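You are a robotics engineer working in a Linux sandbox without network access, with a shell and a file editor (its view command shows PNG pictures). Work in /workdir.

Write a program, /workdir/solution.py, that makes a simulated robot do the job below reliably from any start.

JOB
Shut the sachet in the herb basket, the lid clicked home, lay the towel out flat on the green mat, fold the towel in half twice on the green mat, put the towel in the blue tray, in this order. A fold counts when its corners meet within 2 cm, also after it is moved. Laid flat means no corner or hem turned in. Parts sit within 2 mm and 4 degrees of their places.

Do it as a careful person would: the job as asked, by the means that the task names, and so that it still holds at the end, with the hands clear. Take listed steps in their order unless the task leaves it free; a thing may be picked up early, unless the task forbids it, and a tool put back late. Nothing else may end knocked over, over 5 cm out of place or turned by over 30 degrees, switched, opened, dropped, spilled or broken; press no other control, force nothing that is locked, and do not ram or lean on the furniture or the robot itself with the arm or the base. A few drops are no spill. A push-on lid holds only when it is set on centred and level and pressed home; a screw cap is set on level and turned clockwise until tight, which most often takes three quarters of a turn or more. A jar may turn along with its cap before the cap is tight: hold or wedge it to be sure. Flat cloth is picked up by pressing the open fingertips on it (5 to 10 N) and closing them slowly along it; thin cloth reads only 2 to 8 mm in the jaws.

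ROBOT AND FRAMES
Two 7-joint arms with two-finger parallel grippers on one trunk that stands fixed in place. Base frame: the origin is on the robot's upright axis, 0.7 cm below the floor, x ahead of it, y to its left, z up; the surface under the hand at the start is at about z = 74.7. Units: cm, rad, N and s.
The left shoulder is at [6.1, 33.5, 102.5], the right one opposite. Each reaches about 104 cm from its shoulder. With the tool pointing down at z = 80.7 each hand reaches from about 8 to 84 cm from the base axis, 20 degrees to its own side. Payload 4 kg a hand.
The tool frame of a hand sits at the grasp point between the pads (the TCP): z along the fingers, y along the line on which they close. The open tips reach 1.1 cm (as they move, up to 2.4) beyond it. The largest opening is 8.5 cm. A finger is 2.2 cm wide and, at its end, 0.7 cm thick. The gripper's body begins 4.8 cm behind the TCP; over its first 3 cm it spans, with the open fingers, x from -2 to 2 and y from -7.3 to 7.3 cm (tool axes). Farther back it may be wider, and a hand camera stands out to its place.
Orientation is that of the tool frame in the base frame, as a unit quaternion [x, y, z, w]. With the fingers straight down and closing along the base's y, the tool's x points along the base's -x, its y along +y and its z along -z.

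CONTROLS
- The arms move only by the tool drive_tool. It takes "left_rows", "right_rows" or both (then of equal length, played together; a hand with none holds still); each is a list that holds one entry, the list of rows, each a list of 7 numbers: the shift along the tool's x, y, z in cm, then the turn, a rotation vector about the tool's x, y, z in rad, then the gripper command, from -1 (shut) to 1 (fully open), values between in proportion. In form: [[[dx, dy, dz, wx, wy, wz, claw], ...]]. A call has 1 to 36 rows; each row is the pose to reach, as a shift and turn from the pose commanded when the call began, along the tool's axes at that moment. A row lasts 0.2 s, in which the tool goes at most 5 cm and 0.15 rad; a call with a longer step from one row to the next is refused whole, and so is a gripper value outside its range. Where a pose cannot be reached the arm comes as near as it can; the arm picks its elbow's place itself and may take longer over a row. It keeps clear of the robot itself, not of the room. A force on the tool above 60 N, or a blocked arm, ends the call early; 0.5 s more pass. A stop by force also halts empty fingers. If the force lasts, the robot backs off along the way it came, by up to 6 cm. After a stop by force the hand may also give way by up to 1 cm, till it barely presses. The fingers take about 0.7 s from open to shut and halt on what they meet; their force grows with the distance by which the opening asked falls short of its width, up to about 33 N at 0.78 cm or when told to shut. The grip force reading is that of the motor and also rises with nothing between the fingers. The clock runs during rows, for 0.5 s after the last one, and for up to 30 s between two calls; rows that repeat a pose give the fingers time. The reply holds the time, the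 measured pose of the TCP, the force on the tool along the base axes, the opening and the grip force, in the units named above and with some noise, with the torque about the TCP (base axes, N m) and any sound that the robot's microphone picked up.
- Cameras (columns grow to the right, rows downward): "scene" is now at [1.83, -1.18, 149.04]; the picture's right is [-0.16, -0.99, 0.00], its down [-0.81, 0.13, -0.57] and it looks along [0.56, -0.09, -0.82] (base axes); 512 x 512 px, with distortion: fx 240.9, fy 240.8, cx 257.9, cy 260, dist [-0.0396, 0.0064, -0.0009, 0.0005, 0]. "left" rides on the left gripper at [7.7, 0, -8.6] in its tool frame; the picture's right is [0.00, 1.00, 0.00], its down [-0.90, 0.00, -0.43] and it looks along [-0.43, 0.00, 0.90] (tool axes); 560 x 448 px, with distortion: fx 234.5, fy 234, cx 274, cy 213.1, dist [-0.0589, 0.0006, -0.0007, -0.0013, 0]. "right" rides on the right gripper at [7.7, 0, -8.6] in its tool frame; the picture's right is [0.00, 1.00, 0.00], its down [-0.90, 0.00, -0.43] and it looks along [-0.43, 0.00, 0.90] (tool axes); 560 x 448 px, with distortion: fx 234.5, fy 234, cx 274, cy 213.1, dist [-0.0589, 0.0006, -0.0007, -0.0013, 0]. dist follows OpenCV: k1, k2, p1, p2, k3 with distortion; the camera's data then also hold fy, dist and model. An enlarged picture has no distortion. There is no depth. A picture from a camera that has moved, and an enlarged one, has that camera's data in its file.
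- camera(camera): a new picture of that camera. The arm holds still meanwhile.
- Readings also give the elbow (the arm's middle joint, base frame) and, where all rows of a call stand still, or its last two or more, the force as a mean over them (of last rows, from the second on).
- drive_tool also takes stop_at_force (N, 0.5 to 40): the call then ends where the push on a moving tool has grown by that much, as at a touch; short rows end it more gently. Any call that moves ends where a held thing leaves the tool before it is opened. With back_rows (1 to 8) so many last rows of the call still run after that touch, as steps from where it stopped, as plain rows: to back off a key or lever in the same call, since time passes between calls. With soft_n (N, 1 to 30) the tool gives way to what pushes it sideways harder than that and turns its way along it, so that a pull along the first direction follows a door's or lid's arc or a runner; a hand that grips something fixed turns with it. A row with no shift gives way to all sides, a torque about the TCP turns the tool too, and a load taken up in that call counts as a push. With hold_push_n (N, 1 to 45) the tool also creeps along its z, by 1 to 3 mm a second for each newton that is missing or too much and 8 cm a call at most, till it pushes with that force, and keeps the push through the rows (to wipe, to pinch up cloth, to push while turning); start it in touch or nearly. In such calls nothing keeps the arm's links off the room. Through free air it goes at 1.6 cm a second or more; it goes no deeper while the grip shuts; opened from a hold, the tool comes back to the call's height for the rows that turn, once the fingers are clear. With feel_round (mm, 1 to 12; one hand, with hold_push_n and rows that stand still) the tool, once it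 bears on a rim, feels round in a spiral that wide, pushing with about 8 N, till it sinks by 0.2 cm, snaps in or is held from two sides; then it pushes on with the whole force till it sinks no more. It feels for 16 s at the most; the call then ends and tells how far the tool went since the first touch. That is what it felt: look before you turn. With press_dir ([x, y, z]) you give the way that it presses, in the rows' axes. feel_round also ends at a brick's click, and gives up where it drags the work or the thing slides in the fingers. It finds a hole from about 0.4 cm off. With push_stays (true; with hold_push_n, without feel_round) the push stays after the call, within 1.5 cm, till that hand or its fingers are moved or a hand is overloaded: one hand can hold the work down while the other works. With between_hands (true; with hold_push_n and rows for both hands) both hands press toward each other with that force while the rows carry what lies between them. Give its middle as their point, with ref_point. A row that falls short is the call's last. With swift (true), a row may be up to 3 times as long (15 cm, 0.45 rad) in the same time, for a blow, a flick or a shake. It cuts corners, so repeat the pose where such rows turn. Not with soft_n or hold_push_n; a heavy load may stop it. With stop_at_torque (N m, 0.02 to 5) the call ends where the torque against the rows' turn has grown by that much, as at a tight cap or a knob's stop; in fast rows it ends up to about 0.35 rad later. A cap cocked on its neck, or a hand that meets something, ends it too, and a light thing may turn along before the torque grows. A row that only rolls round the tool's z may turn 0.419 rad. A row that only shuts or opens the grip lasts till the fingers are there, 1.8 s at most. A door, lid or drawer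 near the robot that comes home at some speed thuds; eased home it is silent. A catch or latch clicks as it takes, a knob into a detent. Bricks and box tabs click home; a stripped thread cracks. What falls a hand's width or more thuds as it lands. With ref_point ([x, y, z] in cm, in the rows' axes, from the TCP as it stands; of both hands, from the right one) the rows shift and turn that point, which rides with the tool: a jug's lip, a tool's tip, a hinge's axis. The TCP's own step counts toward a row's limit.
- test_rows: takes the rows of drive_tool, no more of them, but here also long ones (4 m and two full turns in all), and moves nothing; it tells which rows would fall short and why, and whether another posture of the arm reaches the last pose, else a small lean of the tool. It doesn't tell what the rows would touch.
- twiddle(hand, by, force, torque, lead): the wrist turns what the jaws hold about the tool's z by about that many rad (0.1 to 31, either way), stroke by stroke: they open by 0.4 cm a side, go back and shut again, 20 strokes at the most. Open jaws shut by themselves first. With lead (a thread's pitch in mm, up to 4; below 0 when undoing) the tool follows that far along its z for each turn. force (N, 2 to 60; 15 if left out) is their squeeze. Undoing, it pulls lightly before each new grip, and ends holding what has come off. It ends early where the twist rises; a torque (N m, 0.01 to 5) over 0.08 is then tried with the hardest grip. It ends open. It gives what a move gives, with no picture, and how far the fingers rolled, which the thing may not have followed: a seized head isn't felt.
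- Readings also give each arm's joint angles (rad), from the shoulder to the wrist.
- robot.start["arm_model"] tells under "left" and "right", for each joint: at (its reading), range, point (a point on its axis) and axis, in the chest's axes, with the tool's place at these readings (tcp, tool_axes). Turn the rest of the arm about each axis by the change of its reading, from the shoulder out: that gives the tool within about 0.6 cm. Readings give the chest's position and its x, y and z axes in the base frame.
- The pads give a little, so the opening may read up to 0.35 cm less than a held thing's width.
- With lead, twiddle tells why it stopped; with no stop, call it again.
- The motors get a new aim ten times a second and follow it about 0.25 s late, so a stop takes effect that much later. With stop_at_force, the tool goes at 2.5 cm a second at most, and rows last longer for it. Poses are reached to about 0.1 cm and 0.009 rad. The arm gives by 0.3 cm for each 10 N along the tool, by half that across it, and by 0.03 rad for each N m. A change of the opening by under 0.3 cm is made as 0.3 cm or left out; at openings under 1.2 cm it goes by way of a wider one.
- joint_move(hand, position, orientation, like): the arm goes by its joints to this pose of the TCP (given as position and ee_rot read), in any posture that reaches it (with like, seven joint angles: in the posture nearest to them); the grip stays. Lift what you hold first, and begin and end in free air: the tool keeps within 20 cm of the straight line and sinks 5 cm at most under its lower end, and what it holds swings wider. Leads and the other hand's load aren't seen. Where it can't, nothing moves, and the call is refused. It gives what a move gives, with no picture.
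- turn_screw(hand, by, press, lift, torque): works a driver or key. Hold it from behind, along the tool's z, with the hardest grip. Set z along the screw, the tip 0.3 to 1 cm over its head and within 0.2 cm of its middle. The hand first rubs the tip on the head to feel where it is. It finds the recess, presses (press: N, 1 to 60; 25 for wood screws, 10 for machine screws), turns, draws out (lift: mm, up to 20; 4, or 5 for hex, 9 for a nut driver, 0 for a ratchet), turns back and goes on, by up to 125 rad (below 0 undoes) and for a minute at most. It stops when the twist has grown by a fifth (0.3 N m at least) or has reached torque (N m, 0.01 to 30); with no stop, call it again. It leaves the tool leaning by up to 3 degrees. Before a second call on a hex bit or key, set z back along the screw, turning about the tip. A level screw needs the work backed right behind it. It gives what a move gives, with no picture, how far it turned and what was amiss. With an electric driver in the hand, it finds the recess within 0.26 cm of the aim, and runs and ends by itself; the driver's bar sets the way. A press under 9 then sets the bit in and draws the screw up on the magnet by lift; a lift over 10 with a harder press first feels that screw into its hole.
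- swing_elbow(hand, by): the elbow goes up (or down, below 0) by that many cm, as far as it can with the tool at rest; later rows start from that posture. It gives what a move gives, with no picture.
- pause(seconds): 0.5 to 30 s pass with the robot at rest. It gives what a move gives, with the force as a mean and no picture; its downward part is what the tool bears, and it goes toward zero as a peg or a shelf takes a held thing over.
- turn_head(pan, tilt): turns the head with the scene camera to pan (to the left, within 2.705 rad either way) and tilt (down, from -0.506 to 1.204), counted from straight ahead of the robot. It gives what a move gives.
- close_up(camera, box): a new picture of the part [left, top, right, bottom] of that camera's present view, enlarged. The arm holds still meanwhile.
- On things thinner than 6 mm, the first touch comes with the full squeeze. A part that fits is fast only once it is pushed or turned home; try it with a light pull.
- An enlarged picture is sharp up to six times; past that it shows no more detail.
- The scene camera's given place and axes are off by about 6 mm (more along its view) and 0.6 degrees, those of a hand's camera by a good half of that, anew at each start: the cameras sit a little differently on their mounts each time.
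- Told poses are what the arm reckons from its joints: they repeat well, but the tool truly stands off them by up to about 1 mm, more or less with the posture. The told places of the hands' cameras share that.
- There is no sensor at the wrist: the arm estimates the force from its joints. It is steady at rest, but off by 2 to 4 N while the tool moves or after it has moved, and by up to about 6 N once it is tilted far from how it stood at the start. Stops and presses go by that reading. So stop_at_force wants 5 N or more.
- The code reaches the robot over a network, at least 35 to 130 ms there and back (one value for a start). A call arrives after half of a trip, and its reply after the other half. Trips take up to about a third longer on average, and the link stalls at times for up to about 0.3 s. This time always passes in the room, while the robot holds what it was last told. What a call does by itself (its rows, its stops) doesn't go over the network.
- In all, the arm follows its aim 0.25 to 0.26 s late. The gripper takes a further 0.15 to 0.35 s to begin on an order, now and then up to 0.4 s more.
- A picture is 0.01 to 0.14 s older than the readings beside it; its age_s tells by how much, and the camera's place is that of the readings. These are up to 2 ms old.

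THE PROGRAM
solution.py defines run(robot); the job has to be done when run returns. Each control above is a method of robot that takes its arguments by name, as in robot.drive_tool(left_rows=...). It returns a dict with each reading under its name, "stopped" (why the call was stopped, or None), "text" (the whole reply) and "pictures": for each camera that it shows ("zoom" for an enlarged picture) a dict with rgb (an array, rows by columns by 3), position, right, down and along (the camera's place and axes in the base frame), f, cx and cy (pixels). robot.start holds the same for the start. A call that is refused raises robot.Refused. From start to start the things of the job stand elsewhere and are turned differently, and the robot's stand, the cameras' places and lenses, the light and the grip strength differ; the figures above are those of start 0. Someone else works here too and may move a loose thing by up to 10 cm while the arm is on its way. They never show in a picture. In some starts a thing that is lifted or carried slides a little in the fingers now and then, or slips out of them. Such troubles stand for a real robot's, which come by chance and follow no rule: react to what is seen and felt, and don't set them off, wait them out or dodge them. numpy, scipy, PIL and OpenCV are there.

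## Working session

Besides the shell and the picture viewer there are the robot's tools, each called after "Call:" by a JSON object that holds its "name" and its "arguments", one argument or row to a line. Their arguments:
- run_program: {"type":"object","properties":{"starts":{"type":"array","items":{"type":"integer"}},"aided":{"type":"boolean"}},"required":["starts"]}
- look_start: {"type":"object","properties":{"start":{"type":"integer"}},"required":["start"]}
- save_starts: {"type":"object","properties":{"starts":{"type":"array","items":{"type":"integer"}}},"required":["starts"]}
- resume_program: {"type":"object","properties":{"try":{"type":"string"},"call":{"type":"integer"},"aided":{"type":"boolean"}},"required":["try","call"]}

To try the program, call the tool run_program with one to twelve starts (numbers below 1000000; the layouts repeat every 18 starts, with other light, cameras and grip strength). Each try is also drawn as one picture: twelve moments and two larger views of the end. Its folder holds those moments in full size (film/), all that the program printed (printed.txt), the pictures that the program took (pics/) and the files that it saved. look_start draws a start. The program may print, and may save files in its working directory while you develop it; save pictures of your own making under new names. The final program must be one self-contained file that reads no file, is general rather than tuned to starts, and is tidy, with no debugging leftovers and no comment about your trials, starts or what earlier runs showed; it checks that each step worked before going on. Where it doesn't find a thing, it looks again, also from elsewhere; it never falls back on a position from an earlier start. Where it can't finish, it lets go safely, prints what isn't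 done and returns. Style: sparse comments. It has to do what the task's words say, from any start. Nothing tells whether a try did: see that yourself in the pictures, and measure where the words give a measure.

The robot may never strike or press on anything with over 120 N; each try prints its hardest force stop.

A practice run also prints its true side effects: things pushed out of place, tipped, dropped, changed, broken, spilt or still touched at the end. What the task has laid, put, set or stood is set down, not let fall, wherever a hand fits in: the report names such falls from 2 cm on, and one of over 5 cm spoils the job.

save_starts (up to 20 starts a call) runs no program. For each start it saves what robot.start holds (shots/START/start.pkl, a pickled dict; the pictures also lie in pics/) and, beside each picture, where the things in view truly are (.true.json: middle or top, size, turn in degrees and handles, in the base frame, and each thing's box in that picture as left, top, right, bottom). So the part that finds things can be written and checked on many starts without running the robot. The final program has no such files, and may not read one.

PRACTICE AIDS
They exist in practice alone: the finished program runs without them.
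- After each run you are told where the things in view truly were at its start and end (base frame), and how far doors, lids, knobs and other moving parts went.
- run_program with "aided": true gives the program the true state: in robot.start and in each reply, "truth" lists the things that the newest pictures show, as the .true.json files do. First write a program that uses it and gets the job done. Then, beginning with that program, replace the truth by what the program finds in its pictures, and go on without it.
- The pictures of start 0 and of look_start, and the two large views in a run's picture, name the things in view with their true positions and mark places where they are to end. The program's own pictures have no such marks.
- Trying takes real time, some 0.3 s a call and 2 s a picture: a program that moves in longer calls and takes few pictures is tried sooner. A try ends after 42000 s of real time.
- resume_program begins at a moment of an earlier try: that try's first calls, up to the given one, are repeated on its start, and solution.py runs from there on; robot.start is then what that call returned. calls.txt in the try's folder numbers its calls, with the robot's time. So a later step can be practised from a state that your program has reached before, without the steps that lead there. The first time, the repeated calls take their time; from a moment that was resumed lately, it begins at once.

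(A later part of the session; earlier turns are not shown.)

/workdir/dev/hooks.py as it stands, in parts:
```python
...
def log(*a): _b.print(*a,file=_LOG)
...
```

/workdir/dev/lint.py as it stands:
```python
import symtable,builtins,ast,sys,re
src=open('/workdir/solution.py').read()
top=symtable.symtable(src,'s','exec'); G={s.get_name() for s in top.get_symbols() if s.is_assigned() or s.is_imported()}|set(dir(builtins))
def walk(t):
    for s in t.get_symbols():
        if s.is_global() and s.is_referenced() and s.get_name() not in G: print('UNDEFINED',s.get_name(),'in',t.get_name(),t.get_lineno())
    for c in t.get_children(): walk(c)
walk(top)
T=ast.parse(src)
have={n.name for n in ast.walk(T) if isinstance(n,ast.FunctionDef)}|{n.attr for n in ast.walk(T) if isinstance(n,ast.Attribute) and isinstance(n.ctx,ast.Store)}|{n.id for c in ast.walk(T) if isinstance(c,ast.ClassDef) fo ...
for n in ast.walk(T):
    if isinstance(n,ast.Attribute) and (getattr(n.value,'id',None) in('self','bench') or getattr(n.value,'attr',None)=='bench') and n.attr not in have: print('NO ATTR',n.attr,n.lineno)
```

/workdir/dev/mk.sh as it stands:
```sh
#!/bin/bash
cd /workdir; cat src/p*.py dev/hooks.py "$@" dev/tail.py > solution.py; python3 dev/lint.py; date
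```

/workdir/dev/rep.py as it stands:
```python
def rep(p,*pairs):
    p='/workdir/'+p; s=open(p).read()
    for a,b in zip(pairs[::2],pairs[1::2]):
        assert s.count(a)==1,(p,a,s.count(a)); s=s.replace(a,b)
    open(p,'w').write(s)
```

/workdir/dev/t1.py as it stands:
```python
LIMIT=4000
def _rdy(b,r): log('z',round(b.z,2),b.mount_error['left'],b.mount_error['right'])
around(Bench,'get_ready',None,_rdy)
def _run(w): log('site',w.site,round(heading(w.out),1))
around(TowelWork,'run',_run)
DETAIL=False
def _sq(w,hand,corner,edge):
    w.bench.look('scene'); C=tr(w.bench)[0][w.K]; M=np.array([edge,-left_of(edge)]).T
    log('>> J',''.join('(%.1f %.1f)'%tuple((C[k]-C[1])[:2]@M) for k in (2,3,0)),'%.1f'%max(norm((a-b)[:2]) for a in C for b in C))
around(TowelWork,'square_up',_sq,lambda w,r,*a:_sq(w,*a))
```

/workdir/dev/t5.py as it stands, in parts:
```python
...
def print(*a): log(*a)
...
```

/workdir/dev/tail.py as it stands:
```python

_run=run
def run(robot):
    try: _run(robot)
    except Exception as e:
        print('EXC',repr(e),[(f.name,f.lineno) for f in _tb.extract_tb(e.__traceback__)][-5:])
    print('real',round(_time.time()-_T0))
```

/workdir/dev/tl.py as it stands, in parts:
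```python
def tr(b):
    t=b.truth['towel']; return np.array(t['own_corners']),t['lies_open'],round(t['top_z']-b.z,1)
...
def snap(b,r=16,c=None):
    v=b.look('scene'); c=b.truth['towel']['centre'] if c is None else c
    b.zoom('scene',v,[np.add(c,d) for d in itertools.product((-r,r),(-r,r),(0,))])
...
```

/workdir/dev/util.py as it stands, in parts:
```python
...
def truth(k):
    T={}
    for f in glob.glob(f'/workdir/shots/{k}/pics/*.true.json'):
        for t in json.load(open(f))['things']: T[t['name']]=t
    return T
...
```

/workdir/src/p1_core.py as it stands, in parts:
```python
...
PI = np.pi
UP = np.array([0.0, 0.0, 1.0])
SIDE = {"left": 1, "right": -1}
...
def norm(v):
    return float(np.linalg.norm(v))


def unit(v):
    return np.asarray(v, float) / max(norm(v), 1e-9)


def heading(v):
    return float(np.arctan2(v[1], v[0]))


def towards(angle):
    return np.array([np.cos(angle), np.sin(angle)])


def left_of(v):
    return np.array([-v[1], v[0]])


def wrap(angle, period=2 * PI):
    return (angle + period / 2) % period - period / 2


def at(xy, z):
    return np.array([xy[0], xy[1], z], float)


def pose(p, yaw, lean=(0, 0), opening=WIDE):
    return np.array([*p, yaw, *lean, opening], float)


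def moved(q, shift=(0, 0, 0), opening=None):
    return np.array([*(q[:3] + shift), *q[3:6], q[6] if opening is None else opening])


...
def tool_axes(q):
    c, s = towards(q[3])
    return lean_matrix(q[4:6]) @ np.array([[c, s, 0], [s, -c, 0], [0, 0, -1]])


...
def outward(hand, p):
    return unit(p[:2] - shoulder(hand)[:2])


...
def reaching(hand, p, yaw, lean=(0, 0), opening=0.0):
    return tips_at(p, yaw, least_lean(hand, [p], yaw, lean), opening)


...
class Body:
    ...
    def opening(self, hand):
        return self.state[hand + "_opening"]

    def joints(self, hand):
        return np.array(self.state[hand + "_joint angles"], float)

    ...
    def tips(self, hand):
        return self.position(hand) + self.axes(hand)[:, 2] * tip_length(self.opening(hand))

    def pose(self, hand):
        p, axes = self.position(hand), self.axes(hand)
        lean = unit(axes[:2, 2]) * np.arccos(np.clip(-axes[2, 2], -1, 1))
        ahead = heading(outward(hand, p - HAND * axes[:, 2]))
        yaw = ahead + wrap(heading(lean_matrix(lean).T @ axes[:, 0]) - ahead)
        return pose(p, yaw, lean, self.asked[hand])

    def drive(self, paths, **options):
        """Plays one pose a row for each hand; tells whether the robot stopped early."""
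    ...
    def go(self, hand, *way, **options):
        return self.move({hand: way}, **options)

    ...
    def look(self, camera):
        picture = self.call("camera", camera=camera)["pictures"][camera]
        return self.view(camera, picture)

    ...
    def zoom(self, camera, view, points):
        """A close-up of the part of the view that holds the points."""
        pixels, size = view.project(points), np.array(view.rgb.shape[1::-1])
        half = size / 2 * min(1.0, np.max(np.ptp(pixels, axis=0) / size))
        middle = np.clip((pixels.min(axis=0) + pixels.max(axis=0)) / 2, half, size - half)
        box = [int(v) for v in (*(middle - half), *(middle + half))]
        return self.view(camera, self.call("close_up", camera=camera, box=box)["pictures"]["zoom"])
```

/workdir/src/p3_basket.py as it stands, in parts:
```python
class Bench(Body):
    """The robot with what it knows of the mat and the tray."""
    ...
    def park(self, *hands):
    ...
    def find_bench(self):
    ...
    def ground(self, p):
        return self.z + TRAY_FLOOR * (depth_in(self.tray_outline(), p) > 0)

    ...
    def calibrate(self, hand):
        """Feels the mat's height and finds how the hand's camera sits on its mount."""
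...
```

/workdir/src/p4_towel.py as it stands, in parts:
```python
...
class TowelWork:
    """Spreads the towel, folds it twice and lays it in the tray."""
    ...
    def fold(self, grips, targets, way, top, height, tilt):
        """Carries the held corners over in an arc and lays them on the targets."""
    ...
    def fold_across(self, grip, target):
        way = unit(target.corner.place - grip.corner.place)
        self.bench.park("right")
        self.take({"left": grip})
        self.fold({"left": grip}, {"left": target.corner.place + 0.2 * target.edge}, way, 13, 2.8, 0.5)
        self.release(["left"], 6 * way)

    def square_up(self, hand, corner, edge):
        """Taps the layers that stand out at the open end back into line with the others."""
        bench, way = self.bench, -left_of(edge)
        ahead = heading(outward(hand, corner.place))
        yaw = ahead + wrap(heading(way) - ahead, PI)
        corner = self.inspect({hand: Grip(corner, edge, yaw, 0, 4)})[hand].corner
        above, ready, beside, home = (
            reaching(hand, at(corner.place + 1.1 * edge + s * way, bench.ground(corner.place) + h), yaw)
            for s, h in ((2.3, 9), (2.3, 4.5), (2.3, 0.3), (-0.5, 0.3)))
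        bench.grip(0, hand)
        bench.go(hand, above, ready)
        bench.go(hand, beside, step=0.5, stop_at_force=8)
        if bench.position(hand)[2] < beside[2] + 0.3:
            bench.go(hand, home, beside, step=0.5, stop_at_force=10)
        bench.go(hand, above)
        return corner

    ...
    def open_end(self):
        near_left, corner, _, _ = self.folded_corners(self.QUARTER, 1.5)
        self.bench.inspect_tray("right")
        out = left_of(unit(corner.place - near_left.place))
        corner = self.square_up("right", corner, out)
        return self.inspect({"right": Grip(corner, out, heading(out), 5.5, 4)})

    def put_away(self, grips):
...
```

```bash
cd /workdir && cat dev/last.py dev/lastz.py dev/t8.py dev/v.py; ls runs/064_start57 runs/064_start57/film; ls runs/064_start57/pics | grep png | sort -n | tail -8
```

```text
import glob,cv2,numpy as np,os,sys
run=sys.argv[1]; idx=[int(k) for k in sys.argv[2].split(',')]; rows=[]
for s in sys.argv[3:]:
    fs=sorted(glob.glob(f'runs/{run}_start{s}/pics/*.png'),key=lambda p:int(os.path.basename(p).split('_')[0]))
    ims=[]
    for k in idx:
        im=cv2.imread(fs[k])
        if im.shape[1]==560: im=im[:270,130:430]
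        im=cv2.resize(im,(400,380)); cv2.putText(im,s+' '+os.path.basename(fs[k]),(2,16),0,0.5,(255,255,255),1); ims.append(im)
    rows.append(np.hstack(ims))
cv2.imwrite('pics/m.png',np.vstack(rows))
import glob,cv2,numpy as np,os,sys
idx=[int(k) for k in sys.argv[1].split(',')]; rows=[]
for r in sys.argv[2:]:
    fs=sorted(glob.glob(f'runs/{r}*/pics/*zoom.png'),key=lambda p:int(os.path.basename(p).split('_')[0]))
    ims=[]
    for k in idx:
        im=cv2.resize(cv2.imread(fs[k]),(340,340)); cv2.putText(im,r+' '+os.path.basename(fs[k]),(2,16),0,0.5,(255,255,255),1); ims.append(im)
    rows.append(np.hstack(ims))
cv2.imwrite('pics/m.png',np.vstack(rows))
def setup(robot):
    b=Bench(robot); b.look('scene'); b.look('right'); b.z=b.truth['green mat']['top'][2] if 'green mat' in b.truth else b.truth['return tray']['top'][2]-0.4
    b.asked={h:b.opening(h) for h in SIDE}
    b.postures={h:b.joints(h) for h in SIDE}; b.home=lambda h:0
    b.park(); b.find_bench(); b.calibrate('right'); b.park(); b.look('scene'); b.basket=np.array(b.truth['basket lid']['centre'])
    w=TowelWork(b); C=tr(b)[0]; k=int(C[:,2].argmax()); w.K={0:[0,3,2,1],1:[1,2,3,0],2:[2,1,0,3],3:[3,0,1,2]}[k]; w.stage='F2'
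    return b,w
_log=log
def log(*a):
    _log(*a)
    if a[0].startswith(('>>','%%')): _b.print(*a)
def run(robot):
    b,w=setup(robot)
    w.square_up=lambda h,c,e:c
    w.put_away(); w.check_tray()
def _carried(w,r,grips,*a,**k): detail(w,'held',grips); snap(w.bench,16)
around(TowelWork,'carry',None,_carried)
INSET=7.0; TowelWork.BITES[4]=(5.0,1.45); PROFILE=((22, 25), (22, 20), (15, 13), (8, 7), (3, 3.0), (0, 2.0))
runs/064_start57:
calls.txt
film
film.png
log.txt
pics
printed.txt
solution.py

runs/064_start57/film:
00_0s.png
01_22s.png
02_40s.png
03_64s.png
04_86s.png
05_108s.png
06_133s.png
07_164s.png
08_201s.png
09_253s.png
10_282s.png
11_325s.png
171_scene.png
173_right.png
174_scene.png
176_right.png
182_scene.png
184_right.png
195_scene.png
196_zoom.png
```

View /workdir/runs/064_start57/film.png

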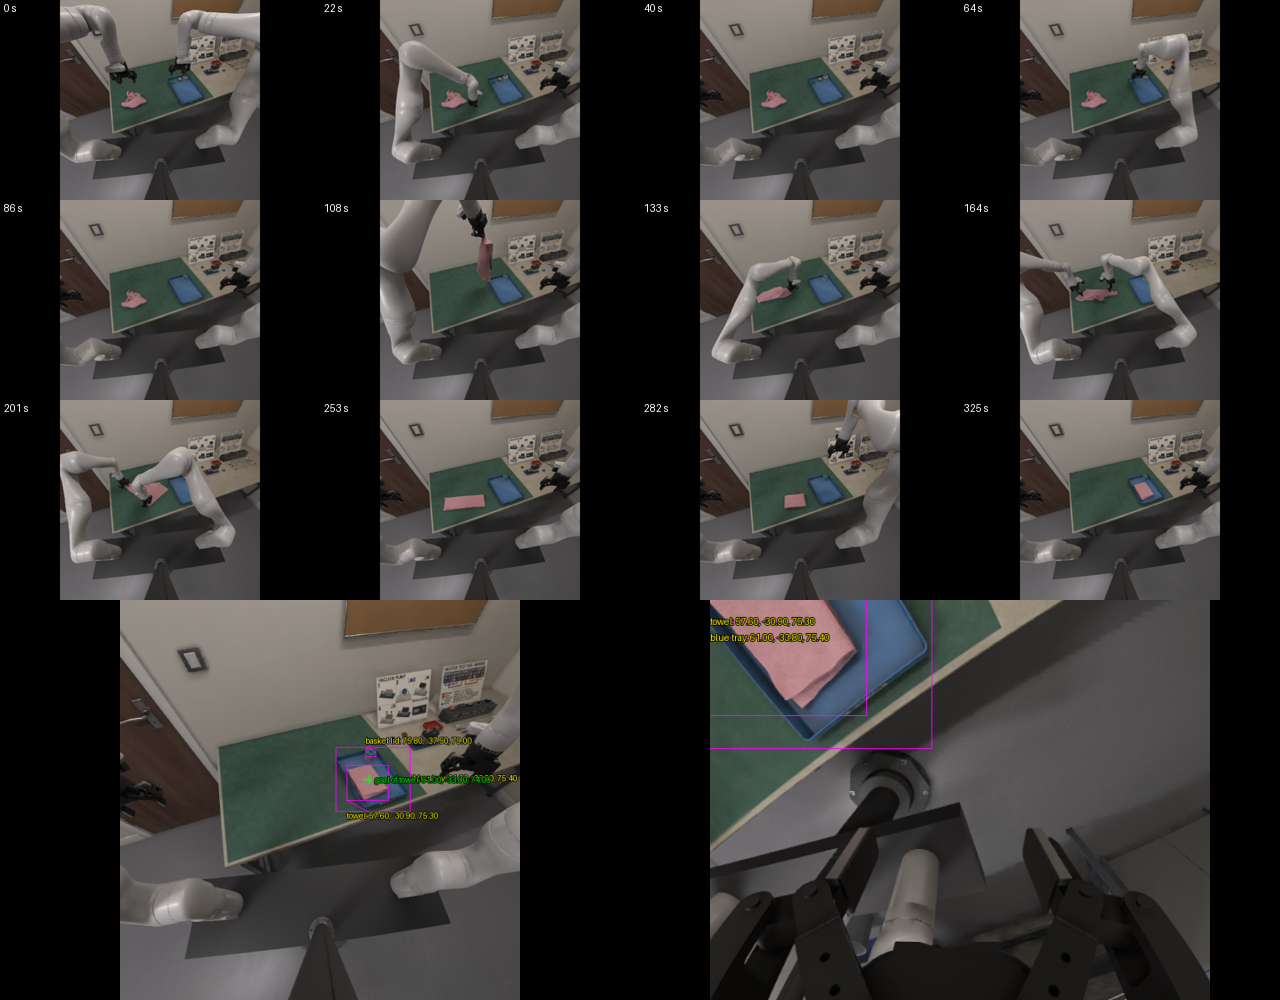

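```bash
cd /workdir && head -30 dev/zs.py; ls -lt dev/*.py | head -24; tail -5 runs/064_start52/calls.txt; grep -h -E "^K |^corner" runs/064_start52/log.txt | tail -12; cat dev/t6.py dev/t7.py | head -60
```

```text
import re,ast,sys,numpy as np
np.set_printoptions(precision=1,suppress=True,linewidth=200,floatmode='fixed')
for d in sys.argv[1:]:
    o=[];K=None;last=''
    for l in open(d+'/log.txt'):
        if l.startswith('z '): z=float(l.split()[1])
        if l.startswith('>> take'): last=re.sub(r'\+[\d.]+|:c','',l[8:].strip())
        if re.match(r'#\d+ (camera|close_up)',l) and '(' in l: C=np.array(ast.literal_eval(l[l.index('('):])[0])
        if l.startswith('K '): K=ast.literal_eval(l[2:]); o=[K,last,C[K,2]-z]
        if l.startswith(('>> F1','>> F2','>> T')): o+=[l[3:5],C[K,2]-z]
    print(d[5:].ljust(12),*o)
-rw-r--r-- 1 agent agent  2951 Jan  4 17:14 dev/tl.py
-rw-r--r-- 1 agent agent  1061 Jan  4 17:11 dev/fin.py
-rw-r--r-- 1 agent agent   853 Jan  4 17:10 dev/t8.py
-rw-r--r-- 1 agent agent   109 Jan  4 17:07 dev/v.py
-rw-r--r-- 1 agent agent   464 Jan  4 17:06 dev/lastz.py
-rw-r--r-- 1 agent agent   916 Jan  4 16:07 dev/reach.py
-rw-r--r-- 1 agent agent   991 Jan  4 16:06 dev/s40.py
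-rw-r--r-- 1 agent agent   755 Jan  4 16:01 dev/tg.py
-rw-r--r-- 1 agent agent   246 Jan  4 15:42 dev/t7.py
-rw-r--r-- 1 agent agent 53339 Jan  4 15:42 dev/final_v1.py
-rw-r--r-- 1 agent agent   550 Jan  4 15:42 dev/last.py
-rw-r--r-- 1 agent agent   834 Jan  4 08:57 dev/t6.py
-rw-r--r-- 1 agent agent   531 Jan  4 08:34 dev/t1.py
-rw-r--r-- 1 agent agent  1636 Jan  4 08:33 dev/pairs.py
-rw-r--r-- 1 agent agent  1628 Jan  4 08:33 dev/t5.py
-rw-r--r-- 1 agent agent   559 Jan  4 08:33 dev/pick.py
-rw-r--r-- 1 agent agent  2242 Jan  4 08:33 dev/var.py
-rw-r--r-- 1 agent agent  1307 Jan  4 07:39 dev/emp.py
-rw-r--r-- 1 agent agent   616 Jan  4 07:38 dev/zs.py
-rw-r--r-- 1 agent agent   843 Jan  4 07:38 dev/mc.py
-rw-r--r-- 1 agent agent   644 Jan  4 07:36 dev/seq.py
-rw-r--r-- 1 agent agent  1305 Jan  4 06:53 dev/corr.py
-rw-r--r-- 1 agent agent   450 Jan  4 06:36 dev/_cal.py
-rw-r--r-- 1 agent agent  1013 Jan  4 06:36 dev/e19.py
198 401.7 s drive_tool
199 402.7 s drive_tool
200 406.7 s drive_tool
201 406.8 s camera
202 406.8 s close_up
corner right 1 err [-0.82 -6.12] prior [-2.12 -6.45] h 0.2 flaw 1.1
corner left 2 err [-0.15  0.2 ] prior [-1.42 -0.08] h 0.2 flaw 0.4
corner right 1 err [-0.21 -0.17] prior [-1.82 -0.36] h 0.2 flaw 0.4
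corner left 2 err [-0.15 -0.2 ] prior [-1.27 -0.  ] h 0.2 flaw 0.4
corner right 1 err [-0.24 -0.32] prior [-1.64 -0.41] h 0.2 flaw 0.5
corner left 3 err [ 0.02 -0.02] prior [-1.24 -0.25] h 0.2 flaw 0.3
corner right 0 err [ 0.02 -0.07] prior [-1.69 -0.42] h 0.2 flaw 0.2
K [2, 1, 0, 3]
corner left 2 err [-0.36  0.27] prior [-1.38 -0.18] h 0.2 flaw 0.6
corner right 1 err [-0.28 -0.35] prior [-1.71 -0.09] h 0.2 flaw 0.7
corner right 3 err [-0.05 -0.29] prior [-1.57 -0.28] h 1.4 flaw 0.3
corner right 3 err [-0.21 -0.07] prior [ 0.05 -0.49] h 1.3 flaw 0.2
def _press(w,r):
    b=w.bench; hand='right'
    def show(tag):
        b.look('scene'); C=tr(b)[0][w.K]@Rotation.from_rotvec([0,0,w.turn]).as_matrix()
        log('>> P',tag,''.join(fm(w,C[k]-C[1]) for k in (2,3,0)))
    b.call('pause',seconds=15); show('wait')
    C=tr(b)[0][w.K]; mid=np.array(b.truth['towel']['centre'][:2])
    p=C[0,:2]+1.8*unit(mid-C[0,:2]); yaw=heading(outward(hand,p))
    b.grip(0,hand)
    q=reaching(hand,at(p-7*towards(yaw),b.z+10),yaw); b.go(hand,q); b.look(hand)
    b.go(hand,*[reaching(hand,at(p,b.z+h),yaw) for h in (10,4.5)])
    b.go(hand,reaching(hand,at(p,b.z+0.5),yaw),step=0.4,stop_at_force=12)
    b.call('pause',seconds=2)
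    b.go(hand,reaching(hand,at(p,b.z+10),yaw),step=1); show('press')
    b.go(hand,q); b.look(hand)
    b.park(); snap(b,12)
around(TowelWork,'check_tray',None,_press)
def run(robot):
    b=Bench(robot); b.look('scene'); b.z=b.truth['green mat']['top'][2]
    print(b.opening('right'),b.state['right_gripper_force'],b.tips('right'),b.pose('right'),b.z); print(tr(b))
    snap(b,9,b.tips('right')); b.look('right')
```

```bash
cd /workdir && python3 dev/zs.py runs/064_* runs/053_* | cut -c1-150
cat > dev/t9.py <<'EOF'
def setup(robot):
    b=Bench(robot); b.look('scene'); b.z=b.truth['green mat']['top'][2] if 'green mat' in b.truth else b.truth['return tray']['top'][2]-0.4
    b.asked={h:b.opening(h) for h in SIDE}
    b.postures={h:b.joints(h) for h in SIDE}; b.home=lambda h:0
    b.park(); b.find_bench(); return b
def sideview(b,hand,d,lean=0.75,r=6):
    b.look('scene'); C=tr(b)[0]; p=C.mean(0)
    ahead=heading(outward(hand,p)); yaw=ahead+wrap(heading(d)-ahead)
    q=pose([0,0,0],yaw,-d*lean)
    ax=tool_axes(q); cam=ax@[7.7,0,-8.6]
    tipz=(ax[:,2]*1.1)[2]
    want=at(p[:2]+d*17,b.z+8-tipz+cam[2])
    q=moved(q,want-cam)
    b.go(hand,moved(q,UP*8),q); v=b.look(hand)
    b.zoom(hand,v,[p+dd for dd in itertools.product((-r,r),(-r,r),(0,))])
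    b.go(hand,moved(q,UP*8))
def run(robot):
    b=setup(robot); C=tr(b)[0]; mid=np.array(b.truth['towel']['centre'][:2]); print(C-[0,0,b.z])
    for d in (np.array([0,-1.]),unit([-0.7,-0.7])):
        with contextlib.suppress(Trouble): sideview(b,'right',d,0.5)
EOF
dev/mk.sh dev/tl.py dev/t9.py; grep -n -E "^>> (F2|J|T)" -B2 runs/064_start52/log.txt | cut -c1-100
```

```text
064_start48  [0, 3, 2, 1] l0 r3 [0.5 0.3 0.3 0.3] F1 [0.4 0.3 1.7 2.7] F2 [2.9 0.3 0.8 1.5] T  [2.7 0.7 1.2 1.5]
064_start49  [2, 1, 0, 3] l2 r1 [1.0 0.3 0.3 0.3] F1 [0.7 0.3 2.9 2.0] F2 [2.3 0.3 1.0 1.5] T  [2.7 0.7 1.2 1.6]
064_start50  [2, 1, 0, 3] l2 r1 [0.3 0.3 0.4 0.3] F1 [0.3 0.3 2.6 1.9] F2 [2.6 0.3 0.9 1.4] T  [2.6 0.7 1.0 1.6]
064_start51  [2, 1, 0, 3] l2 r1 [0.9 0.2 0.3 0.5] F1 [0.6 0.2 2.9 1.7] F2 [2.6 0.2 1.0 1.5] T  [2.5 0.6 0.7 1.3]
064_start52  [2, 1, 0, 3] l2 r1 [0.2 0.2 0.2 0.2] F1 [0.2 0.2 2.8 2.1] F2 [2.5 0.2 0.9 1.4] T  [2.5 0.6 1.0 1.3]
064_start53  [2, 1, 0, 3] l2 r1 [0.5 0.4 0.4 0.6] F1 [0.4 0.4 2.8 1.1] F2 [2.6 0.3 1.2 1.9] T  [2.8 0.7 1.2 1.4]
064_start54  [2, 1, 0, 3] l2 r1 [0.7 0.3 0.4 0.3] F1 [0.6 0.3 2.6 2.2] F2 [2.5 0.3 0.9 1.4] T  [2.6 0.7 1.1 1.5]
064_start55  [0, 3, 2, 1] l0 r3 [0.3 0.3 0.4 0.3] F1 [0.3 0.3 1.2 2.8] F2 [2.9 0.3 0.9 0.8] T  [2.3 0.7 1.3 0.9]
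064_start56  [2, 1, 0, 3] l3 r0 [0.7 0.3 0.4 1.4] F1 [0.6 0.3 2.2 0.8] F2 [2.3 0.3 1.1 1.8] T  [2.6 0.7 1.3 1.6]
064_start57  [0, 3, 2, 1] l0 r3 [0.2 0.6 0.2 1.8] F1 [0.2 0.6 1.3 1.9] F2 [2.8 0.2 0.8 2.1] T  [3.0 0.6 0.9 1.6]
064_start58  [2, 1, 0, 3] l2 r1 [0.3 0.3 0.5 0.4] F1 [0.3 0.3 2.8 1.6] F2 [3.0 0.3 1.1 1.6] T  [2.4 0.7 1.1 1.7]
064_start59  [2, 1, 0, 3] l2 r1 [0.8 0.3 0.3 0.3] F1 [0.6 0.3 2.7 2.1] F2 [2.3 0.3 1.1 1.6] T  [2.6 0.7 1.2 1.5]
053_start0   [0, 3, 2, 1] l1 r2 [0.3 0.3 0.3 0.3] F1 [0.3 0.3 1.6 2.3] F2 [2.9 0.3 0.8 1.2] T  [3.2 0.7 1.0 1.1]
053_start11  [2, 1, 0, 3] l2 r1 [0.3 0.7 0.4 0.3] F1 [0.3 0.3 2.6 2.4] F2 [2.6 0.3 1.0 1.3] T  [2.8 0.7 1.1 1.5]
053_start12  [0, 3, 2, 1] l0 r3 [0.3 1.1 0.4 0.2] F1 [0.2 0.8 1.5 2.7] F2 [2.7 0.2 0.7 1.1] T  [3.0 0.6 1.1 1.0]
053_start13  [2, 1, 0, 3] l2 r1 [0.4 0.2 0.2 0.2] F1 [0.2 0.2 2.8 2.0] F2 [2.5 0.2 1.2 1.7] T  [2.8 0.7 1.2 1.8]
053_start14  [2, 1, 0, 3] l2 r1 [0.3 0.3 1.0 0.4] F1 [0.3 0.3 2.5 1.7] F2 [2.6 0.3 1.0 1.5] T  [2.9 0.7 1.2 1.8]
053_start15  [0, 3, 2, 1] l0 r3 [0.5 0.3 0.4 0.3] F1 [0.3 0.3 1.7 2.8] F2 [2.9 0.3 0.9 1.4] T  [3.0 0.7 1.3 1.5]
053_start16  [0, 3, 2, 1] l0 r3 [0.3 0.3 0.3 0.3] F1 [0.3 0.3 1.7 2.7] F2 [3.1 0.3 0.8 1.3] T  [3.3 0.7 1.2 1.3]
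053_start17  [3, 0, 1, 2] l3 r0 [0.6 1.0 0.3 0.3] F1 [0.6 0.8 1.4 2.3] F2 [2.3 0.3 0.8 1.3] T  [2.6 0.7 1.0 1.4]
053_start2   [0, 3, 2, 1] l0 r3 [0.5 0.3 0.4 1.4] F1 [0.4 0.3 1.3 2.2] F2 [2.8 0.3 0.9 2.0] T  [3.2 0.7 1.0 1.9]
053_start4   [3, 0, 1, 2] l3 r0 [0.5 0.9 1.3 0.4] F1 [0.5 0.5 1.1 2.8] F2 [2.1 0.4 0.9 1.5] T  [2.4 0.8 1.0 1.9]
053_start7   [3, 0, 1, 2] l2 r1 [0.2 0.4 1.1 0.2] F1 [0.2 0.4 0.9 2.1] F2 [2.6 0.2 0.9 1.4] T  [2.7 0.7 1.0 1.4]
053_start9   [2, 1, 0, 3] l3 r0 [0.3 0.3 0.3 0.3] F1 [0.3 0.3 2.9 1.7] F2 [2.4 0.3 1.0 1.3] T  [2.7 0.7 1.3 1.6]
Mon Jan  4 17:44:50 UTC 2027
212-#176 camera scene ([[36.8, -8.6, 74.2], [36.7, -8.1, 73.5], [36.9, -8.1, 75.8], [36.5, -8.9, 74.
213-#177 close_up scene ([[36.8, -8.6, 74.2], [36.7, -8.1, 73.5], [36.9, -8.1, 75.8], [36.5, -8.9, 7
214:>> F2 (0.1 0.5 0.7)(-0.1 0.8 1.2)(0.2 -0.0 2.3) max 0.9 top 4.2 [20.3 15.7]
--
218-tray err [-0.25  0.37] [0.09 0.33]
219-#181 camera scene ([[36.8, -8.6, 74.2], [36.7, -8.1, 73.5], [36.9, -8.1, 75.8], [36.5, -8.9, 74.
220:>> J (0.1 0.5)(-0.1 0.8)(0.2 -0.0) 0.9
--
228-#188 t=378.4 | R [37.49, -11.53, 84.72] F[-0.3, 1.2, -1.0] o=0.0 g=21.2
229-#189 camera scene ([[36.9, -8.4, 74.1], [36.5, -8.1, 73.5], [36.9, -8.1, 75.8], [36.4, -8.7, 74.
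230:>> J (0.4 0.3)(-0.0 0.6)(0.4 -0.0) 0.8
--
244-#201 camera scene ([[65.3, -45.8, 74.3], [64.3, -45.8, 73.9], [64.8, -45.9, 75.8], [66.1, -45.7,
245-#202 close_up scene ([[65.3, -45.8, 74.3], [64.3, -45.8, 73.9], [64.8, -45.9, 75.8], [66.1, -45.
246:>> T (0.2 1.0 0.4)(0.4 1.8 0.7)(-0.0 0.5 1.9) max 1.8 top 4.6 [22.2 15.3]
```

Call:
{"name": "resume_program", "arguments": {
  "try": "064_start52",
  "call": 175,
  "aided": true
}}

```text
start 52: the program ran to its end; ended at 372 s after 9 calls; force stops 0; side effects: none; picture: runs/065_start52/film.png
truly, at the start (base frame, cm): herb sachet middle [72.4, -42.7, 75.2], turned -99.0 degrees; basket lid middle [73.4, -34.9, 75.0], turned -99.0 degrees; towel middle [41.6, 22.2, 75.5], its own corners [[52.9, 23.0, 74.1], [48.4, 14.9, 73.5], [45.6, 15.9, 75.2], [39.1, 34.5, 73.9]], 26% lying open; green mat top [68.4, -7.0, 73.2], turned -81.0 degrees; return tray top [59.6, -40.4, 73.6], turned -99.0 degrees
truly, at the end (base frame, cm): herb sachet middle [72.3, -49.9, 75.6], turned -93.0 degrees; basket lid middle [72.3, -50.1, 78.6], turned -98.0 degrees; towel middle [44.7, 0.1, 74.4], its own corners [[36.8, -8.6, 74.2], [36.7, -8.1, 73.5], [36.9, -8.1, 75.8], [36.5, -8.9, 74.7]], 27% lying open; green mat top [68.4, -7.0, 73.2], turned -81.0 degrees; return tray top [59.7, -40.4, 73.6], turned -99.0 degrees; blue tray middle [59.7, -40.4, 75.0], turned -99.0 degrees
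[[36.8 -8.6  1. ]
 [36.7 -8.1  0.3]
 [36.9 -8.1  2.6]
 [36.5 -8.9  1.5]]
#9 t=372.4 | R [32.39, -12.59, 89.97] F[1.3, 0.0, -0.4] o=8.5 g=0.2 right hand out of reach, approached as far as the arm can: row 10 (row 10: joint 4 at its end (1 is at the shoulder); short by 3.8 cm and 0.0 rad)
real 740
```

```bash
cd /workdir && ls runs/065_start52/pics | grep png; python3 - <<'EOF'
import cv2,glob,numpy as np
fs=sorted(f for f in glob.glob('/workdir/runs/065_start52/pics/*.png') if 'scene' not in f and '/000' not in f)
cv2.imwrite('/workdir/pics/m.png',np.hstack([cv2.resize(cv2.imread(f),(560,448)) for f in fs[-2:]]))
EOF
```

```text
212_scene.png
213_scene.png
214_scene.png
216_right.png
217_zoom.png
219_scene.png
```

View /workdir/pics/m.png

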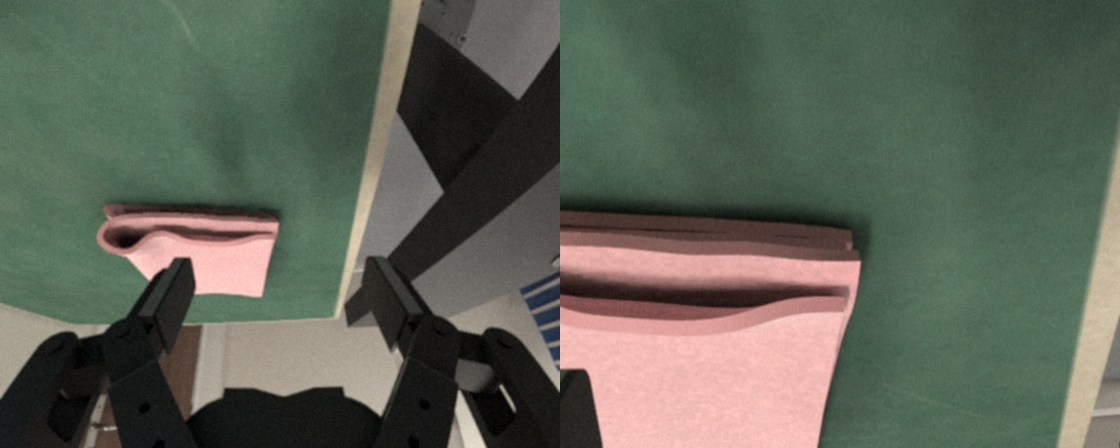

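```bash
cd /workdir && cat > dev/v.py <<'EOF'
def show(b,tag,M):
    b.look('scene'); C=tr(b)[0][b.K]; print(tag,''.join('(%.1f %.1f %.1f)'%(*((C[k]-C[1])[:2]@M),C[k,2]-C[1,2]) for k in (2,3,0)))
def knead(b,hand,c,inward,side,w0,w1,force,first=0.6):
    ahead=heading(outward(hand,c)); yaw=ahead+wrap(heading(left_of(inward))-ahead,PI)
    p=c+side+inward*(first+w0/2)
    b.go(hand,*[reaching(hand,at(p,b.z+h),yaw,opening=w0) for h in (9,4.2)])
    b.go(hand,reaching(hand,at(p,b.z+0.8),yaw,opening=w0),step=0.4,stop_at_force=force)
    z=b.tips(hand)[2]; print('z',z-b.z)
    b.drive({hand:[reaching(hand,at(p,z),yaw,opening=o) for o in [*np.linspace(w0,w1,6),w1,w1,w1]]})
    snap(b,6,at(p,z))
    b.drive({hand:[reaching(hand,at(p,z),yaw,opening=o) for o in [*np.linspace(w1,w0,6),w0,w0,w0]]})
    b.go(hand,reaching(hand,at(p,b.z+9),yaw,opening=w0),step=1.5)
def run(robot):
    b=setup(robot); b.K=[2,1,0,3]; C=tr(b)[0][b.K]
    out=towards(-0.05); M=np.array([out,-left_of(out)]).T
    show(b,'start',M)
    knead(b,'right',C[0,:2],left_of(out),1.2*out,3.4,1.3,6)
    show(b,'knead',M)
    sideview(b,'right',np.array([0,-1.]),0.5)
    C=tr(b)[0][b.K]
    knead(b,'right',C[0,:2],left_of(out),5.5*out,3.4,1.3,6)
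    show(b,'knead',M)
    sideview(b,'right',np.array([0,-1.]),0.5)
EOF
cat > dev/z.py <<'EOF'
import cv2,glob,numpy as np,sys,os
d=sorted(glob.glob('/workdir/runs/*'))[-1]
fs=sorted(glob.glob(d+'/pics/*zoom.png'),key=lambda p:int(os.path.basename(p).split('_')[0]))[-int(sys.argv[1]):]
ims=[cv2.imread(f) for f in fs]; ims=[cv2.resize(i[::-1,::-1] if i.shape[0]!=i.shape[1] else i,(330,270)) for i in ims]
ims+=[ims[0]*0]*(-len(ims)%4 if len(ims)>4 else 0)
cv2.imwrite('/workdir/pics/m.png',np.vstack([np.hstack(ims[k:k+4]) for k in range(0,len(ims),4)]))
EOF
dev/mk.sh dev/tl.py dev/t9.py dev/v.py
```

```text
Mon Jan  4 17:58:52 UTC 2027
```

Call:
{"name": "resume_program", "arguments": {
  "try": "064_start52",
  "call": 175,
  "aided": true
}}

```text
start 52: the program ran to its end; ended at 402 s after 29 calls; force stops 0; side effects: none; picture: runs/066_start52/film.png
truly, at the start (base frame, cm): herb sachet middle [72.4, -42.7, 75.2], turned -99.0 degrees; basket lid middle [73.4, -34.9, 75.0], turned -99.0 degrees; towel middle [41.6, 22.2, 75.5], its own corners [[52.9, 23.0, 74.1], [48.4, 14.9, 73.5], [45.6, 15.9, 75.2], [39.1, 34.5, 73.9]], 26% lying open; green mat top [68.4, -7.0, 73.2], turned -81.0 degrees; return tray top [59.6, -40.4, 73.6], turned -99.0 degrees
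truly, at the end (base frame, cm): towel middle [44.5, -0.4, 74.5], its own corners [[36.9, -9.0, 74.1], [36.6, -8.6, 73.5], [36.7, -8.9, 75.3], [36.5, -9.4, 74.7]], 26% lying open; green mat top [68.4, -7.0, 73.2], turned -81.0 degrees; blue tray middle [59.7, -40.4, 75.0], turned -99.0 degrees
start (0.1 0.5 0.7)(-0.2 0.8 1.2)(0.2 -0.0 2.3)
z 1.4941080269448292
knead (0.2 0.5 0.6)(-0.1 0.8 1.2)(0.3 -0.3 1.9)
z 1.5741172452029417
knead (0.3 0.4 0.6)(-0.1 0.8 1.2)(0.1 0.3 1.8)
real 112
```

```bash
cd /workdir && python3 dev/z.py 4
```

```text
(no output)
```

View /workdir/pics/m.png

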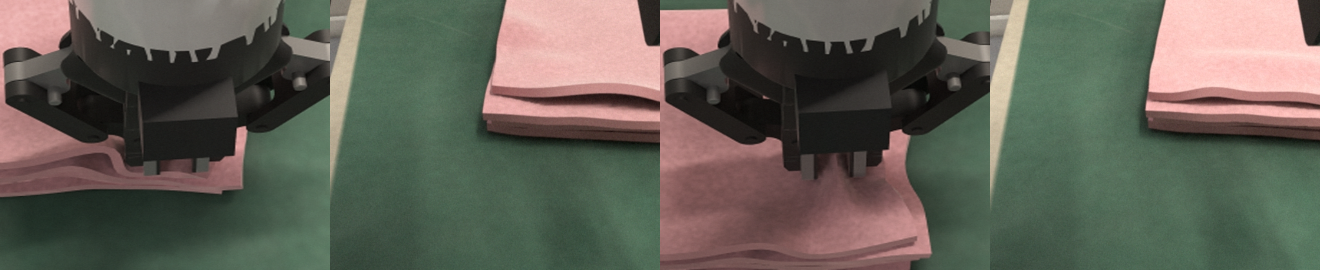

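```bash
cd /workdir && ls runs | tail -4 && grep -n -E "rounds|drift|outermost|BITES =" src/*.py && cat dev/v.py | head -3
```

```text
064_start58
064_start59
065_start52
066_start52
src/p2_vision.py:205:def outermost(outline, corner, edge):
src/p2_vision.py:206:    """The corner moved to where the outermost edges of its layers would meet."""
src/p4_towel.py:12:    BITES = {1: (3.0, 0.45), 2: (4.2, 0.8), 4: (6.6, 1.45)}  # by layers: how far in and how high a finger pins them
src/p4_towel.py:20:        self.drift = np.zeros(2)
src/p4_towel.py:21:        self.rounds = iter(range(50))
src/p4_towel.py:42:        return at(self.site - self.drift + self.out * out + self.along * along, self.bench.z + height)
src/p4_towel.py:67:        return corner if grip.layers == 1 else outermost(outline, corner, grip.edge)
src/p4_towel.py:236:                self.drift = np.clip(self.drift + 0.7 * (outline.mean(axis=0) - self.site), -3, 3)
src/p4_towel.py:244:        for _ in self.rounds:
def show(b,tag,M):
    b.look('scene'); C=tr(b)[0][b.K]; print(tag,''.join('(%.1f %.1f %.1f)'%(*((C[k]-C[1])[:2]@M),C[k,2]-C[1,2]) for k in (2,3,0)))
def knead(b,hand,c,inward,side,w0,w1,force,first=0.6):
```

```bash
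cd /workdir && cat >> dev/t9.py <<'EOF'
def show(b,tag,M):
    b.look('scene'); C=tr(b)[0][b.K]; print(tag,''.join('(%.1f %.1f %.1f)'%(*((C[k]-C[1])[:2]@M),C[k,2]-C[1,2]) for k in (2,3,0)),'h %.1f'%max(norm((a-c)[:2]) for a in C for c in C),'3d %.1f'%max(norm(a-c) for a in C for c in C)); return C
def knead(b,hand,c,inward,side,w0,w1,force,first=0.6,w2=None):
    ahead=heading(outward(hand,c)); yaw=ahead+wrap(heading(left_of(inward))-ahead,PI)
    p=c[:2]+side+inward*(first+w0/2); g=b.ground(p); w2=w2 or w0
    b.go(hand,*[reaching(hand,at(p,g+h),yaw,opening=w0) for h in (9,4.2)])
    b.go(hand,reaching(hand,at(p,g+0.8),yaw,opening=w0),step=0.4,stop_at_force=force)
    z=b.tips(hand)[2]
    b.drive({hand:[reaching(hand,at(p,z),yaw,opening=o) for o in [*np.linspace(w0,w1,6),w1,w1,w1,*np.linspace(w1,w2,6),w2,w2,w2]]})
    b.go(hand,reaching(hand,at(p,g+9),yaw,opening=w2),step=1.5)
def transfer(robot):
    b=setup(robot); b.calibrate('right'); b.park(); b.look('scene'); b.basket=np.array(b.truth['basket lid']['centre'])
    w=TowelWork(b); C=tr(b)[0]; k=int(C[:,2].argmax()); b.K=w.K={0:[0,3,2,1],1:[1,2,3,0],2:[2,1,0,3],3:[3,0,1,2]}[k]; w.stage='F2'
    g=w.open_end(); out=g['right'].edge; show(b,'J',np.array([out,-left_of(out)]).T)
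    w.put_away(g); out=towards(heading(out)+w.turn); return b,w,out,np.array([out,-left_of(out)]).T
def peek(b,d):
    with contextlib.suppress(Trouble): sideview(b,'right',d,0.45)
EOF
cat > dev/v.py <<'EOF'
def run(robot):
    b,w,out,M=transfer(robot); inw=left_of(out)
    C=show(b,'T',M); peek(b,-out)
    knead(b,'right',C[3],inw,1.3*out,0,0,10,3.5); C=show(b,'press',M)
    knead(b,'right',C[3],inw,5.5*out,0,0,10,3.5); C=show(b,'press',M); peek(b,-out)
    knead(b,'right',C[0],inw,1.2*out,3.4,1.3,6); C=show(b,'knead',M); peek(b,-out)
    knead(b,'right',C[0],inw,1.2*out,3.4,1.3,6,0.8,4.4); C=show(b,'knead',M); peek(b,-out)
EOF
dev/mk.sh dev/tl.py dev/t9.py dev/v.py
```

```text
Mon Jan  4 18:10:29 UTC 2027
```

Call:
{"name": "resume_program", "arguments": {
  "try": "064_start52",
  "call": 175,
  "aided": true
}}

```text
start 52: the program ran to its end; ended at 476 s after 76 calls; force stops 0; side effects: none; picture: runs/067_start52/film.png
truly, at the start (base frame, cm): herb sachet middle [72.4, -42.7, 75.2], turned -99.0 degrees; basket lid middle [73.4, -34.9, 75.0], turned -99.0 degrees; towel middle [41.6, 22.2, 75.5], its own corners [[52.9, 23.0, 74.1], [48.4, 14.9, 73.5], [45.6, 15.9, 75.2], [39.1, 34.5, 73.9]], 26% lying open; green mat top [68.4, -7.0, 73.2], turned -81.0 degrees; return tray top [59.6, -40.4, 73.6], turned -99.0 degrees
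truly, at the end (base frame, cm): basket lid middle [72.3, -50.1, 78.6], turned -98.0 degrees; towel middle [57.0, -37.8, 74.8], its own corners [[64.9, -45.9, 74.4], [63.9, -46.0, 73.9], [64.4, -46.6, 75.6], [65.9, -46.0, 74.7]], 27% lying open; green mat top [68.4, -7.0, 73.2], turned -81.0 degrees; return tray top [59.7, -40.4, 73.6], turned -99.0 degrees; herb basket middle [72.3, -50.1, 75.8], turned -96.0 degrees; blue tray middle [59.7, -40.4, 75.0], turned -99.0 degrees; torn diaphragm middle [86.4, -72.9, 74.2], turned -81.0 degrees; pump head middle [77.1, -84.4, 80.0], turned -81.0 degrees
J (0.4 0.3 0.6)(-0.0 0.6 1.1)(0.4 -0.0 2.3) h 0.8 3d 2.3
T (0.1 0.9 0.5)(0.3 1.8 0.7)(-0.4 0.4 1.9) h 1.8 3d 2.0
press (0.1 0.9 0.5)(0.3 1.9 0.8)(-0.3 0.5 1.9) h 1.9 3d 2.1
press (0.2 0.9 0.5)(0.4 1.9 0.7)(-0.2 0.4 1.9) h 1.9 3d 2.0
knead (0.2 0.9 0.5)(0.2 1.9 0.8)(-0.5 0.3 1.8) h 1.9 3d 2.1
knead (0.2 1.0 0.5)(0.3 2.0 0.8)(-0.5 0.6 1.7) h 2.0 3d 2.2
real 333
```

```bash
cd /workdir && python3 dev/z.py 4
```

```text
(no output)
```

View /workdir/pics/m.png

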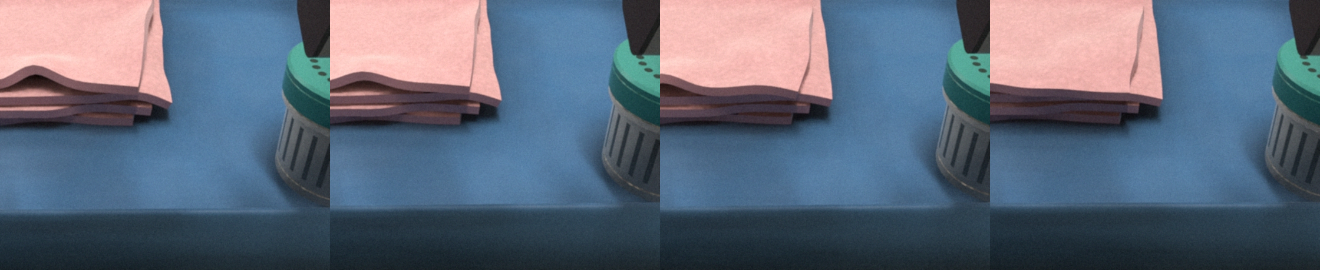

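```bash
cd /workdir && cat > /tmp/e.py <<'EOF'
from rep import rep
rep('src/p4_towel.py',
'''        self.fold({"left": grip}, {"left": target.corner.place + 0.2 * target.edge}, way, 13, 2.8, 0.5)
''','''        # The upper layers creep forward when the stack is pinched, so they land a little short.
        self.fold({"left": grip}, {"left": target.corner.place - 0.5 * way}, way, 13, 2.8, 0.5)
''',
'(2.3, 0.3), (-0.5, 0.3)','(2.3, 0.6), (-0.5, 0.6)')
EOF
PYTHONPATH=dev python3 /tmp/e.py
cat > dev/t10.py <<'EOF'
LIMIT=6000
def print(*a): log(*a)
_wrun=TowelWork.run
def _twice(w):
    for k in range(CYCLES):
        w.rounds=iter(range(30)); w.cycle=k; log('>> |||'); _wrun(w)
TowelWork.run=_twice
CYCLES=2
EOF
dev/mk.sh dev/tl.py dev/t1.py dev/t10.py
```

```text
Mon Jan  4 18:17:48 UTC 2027
```

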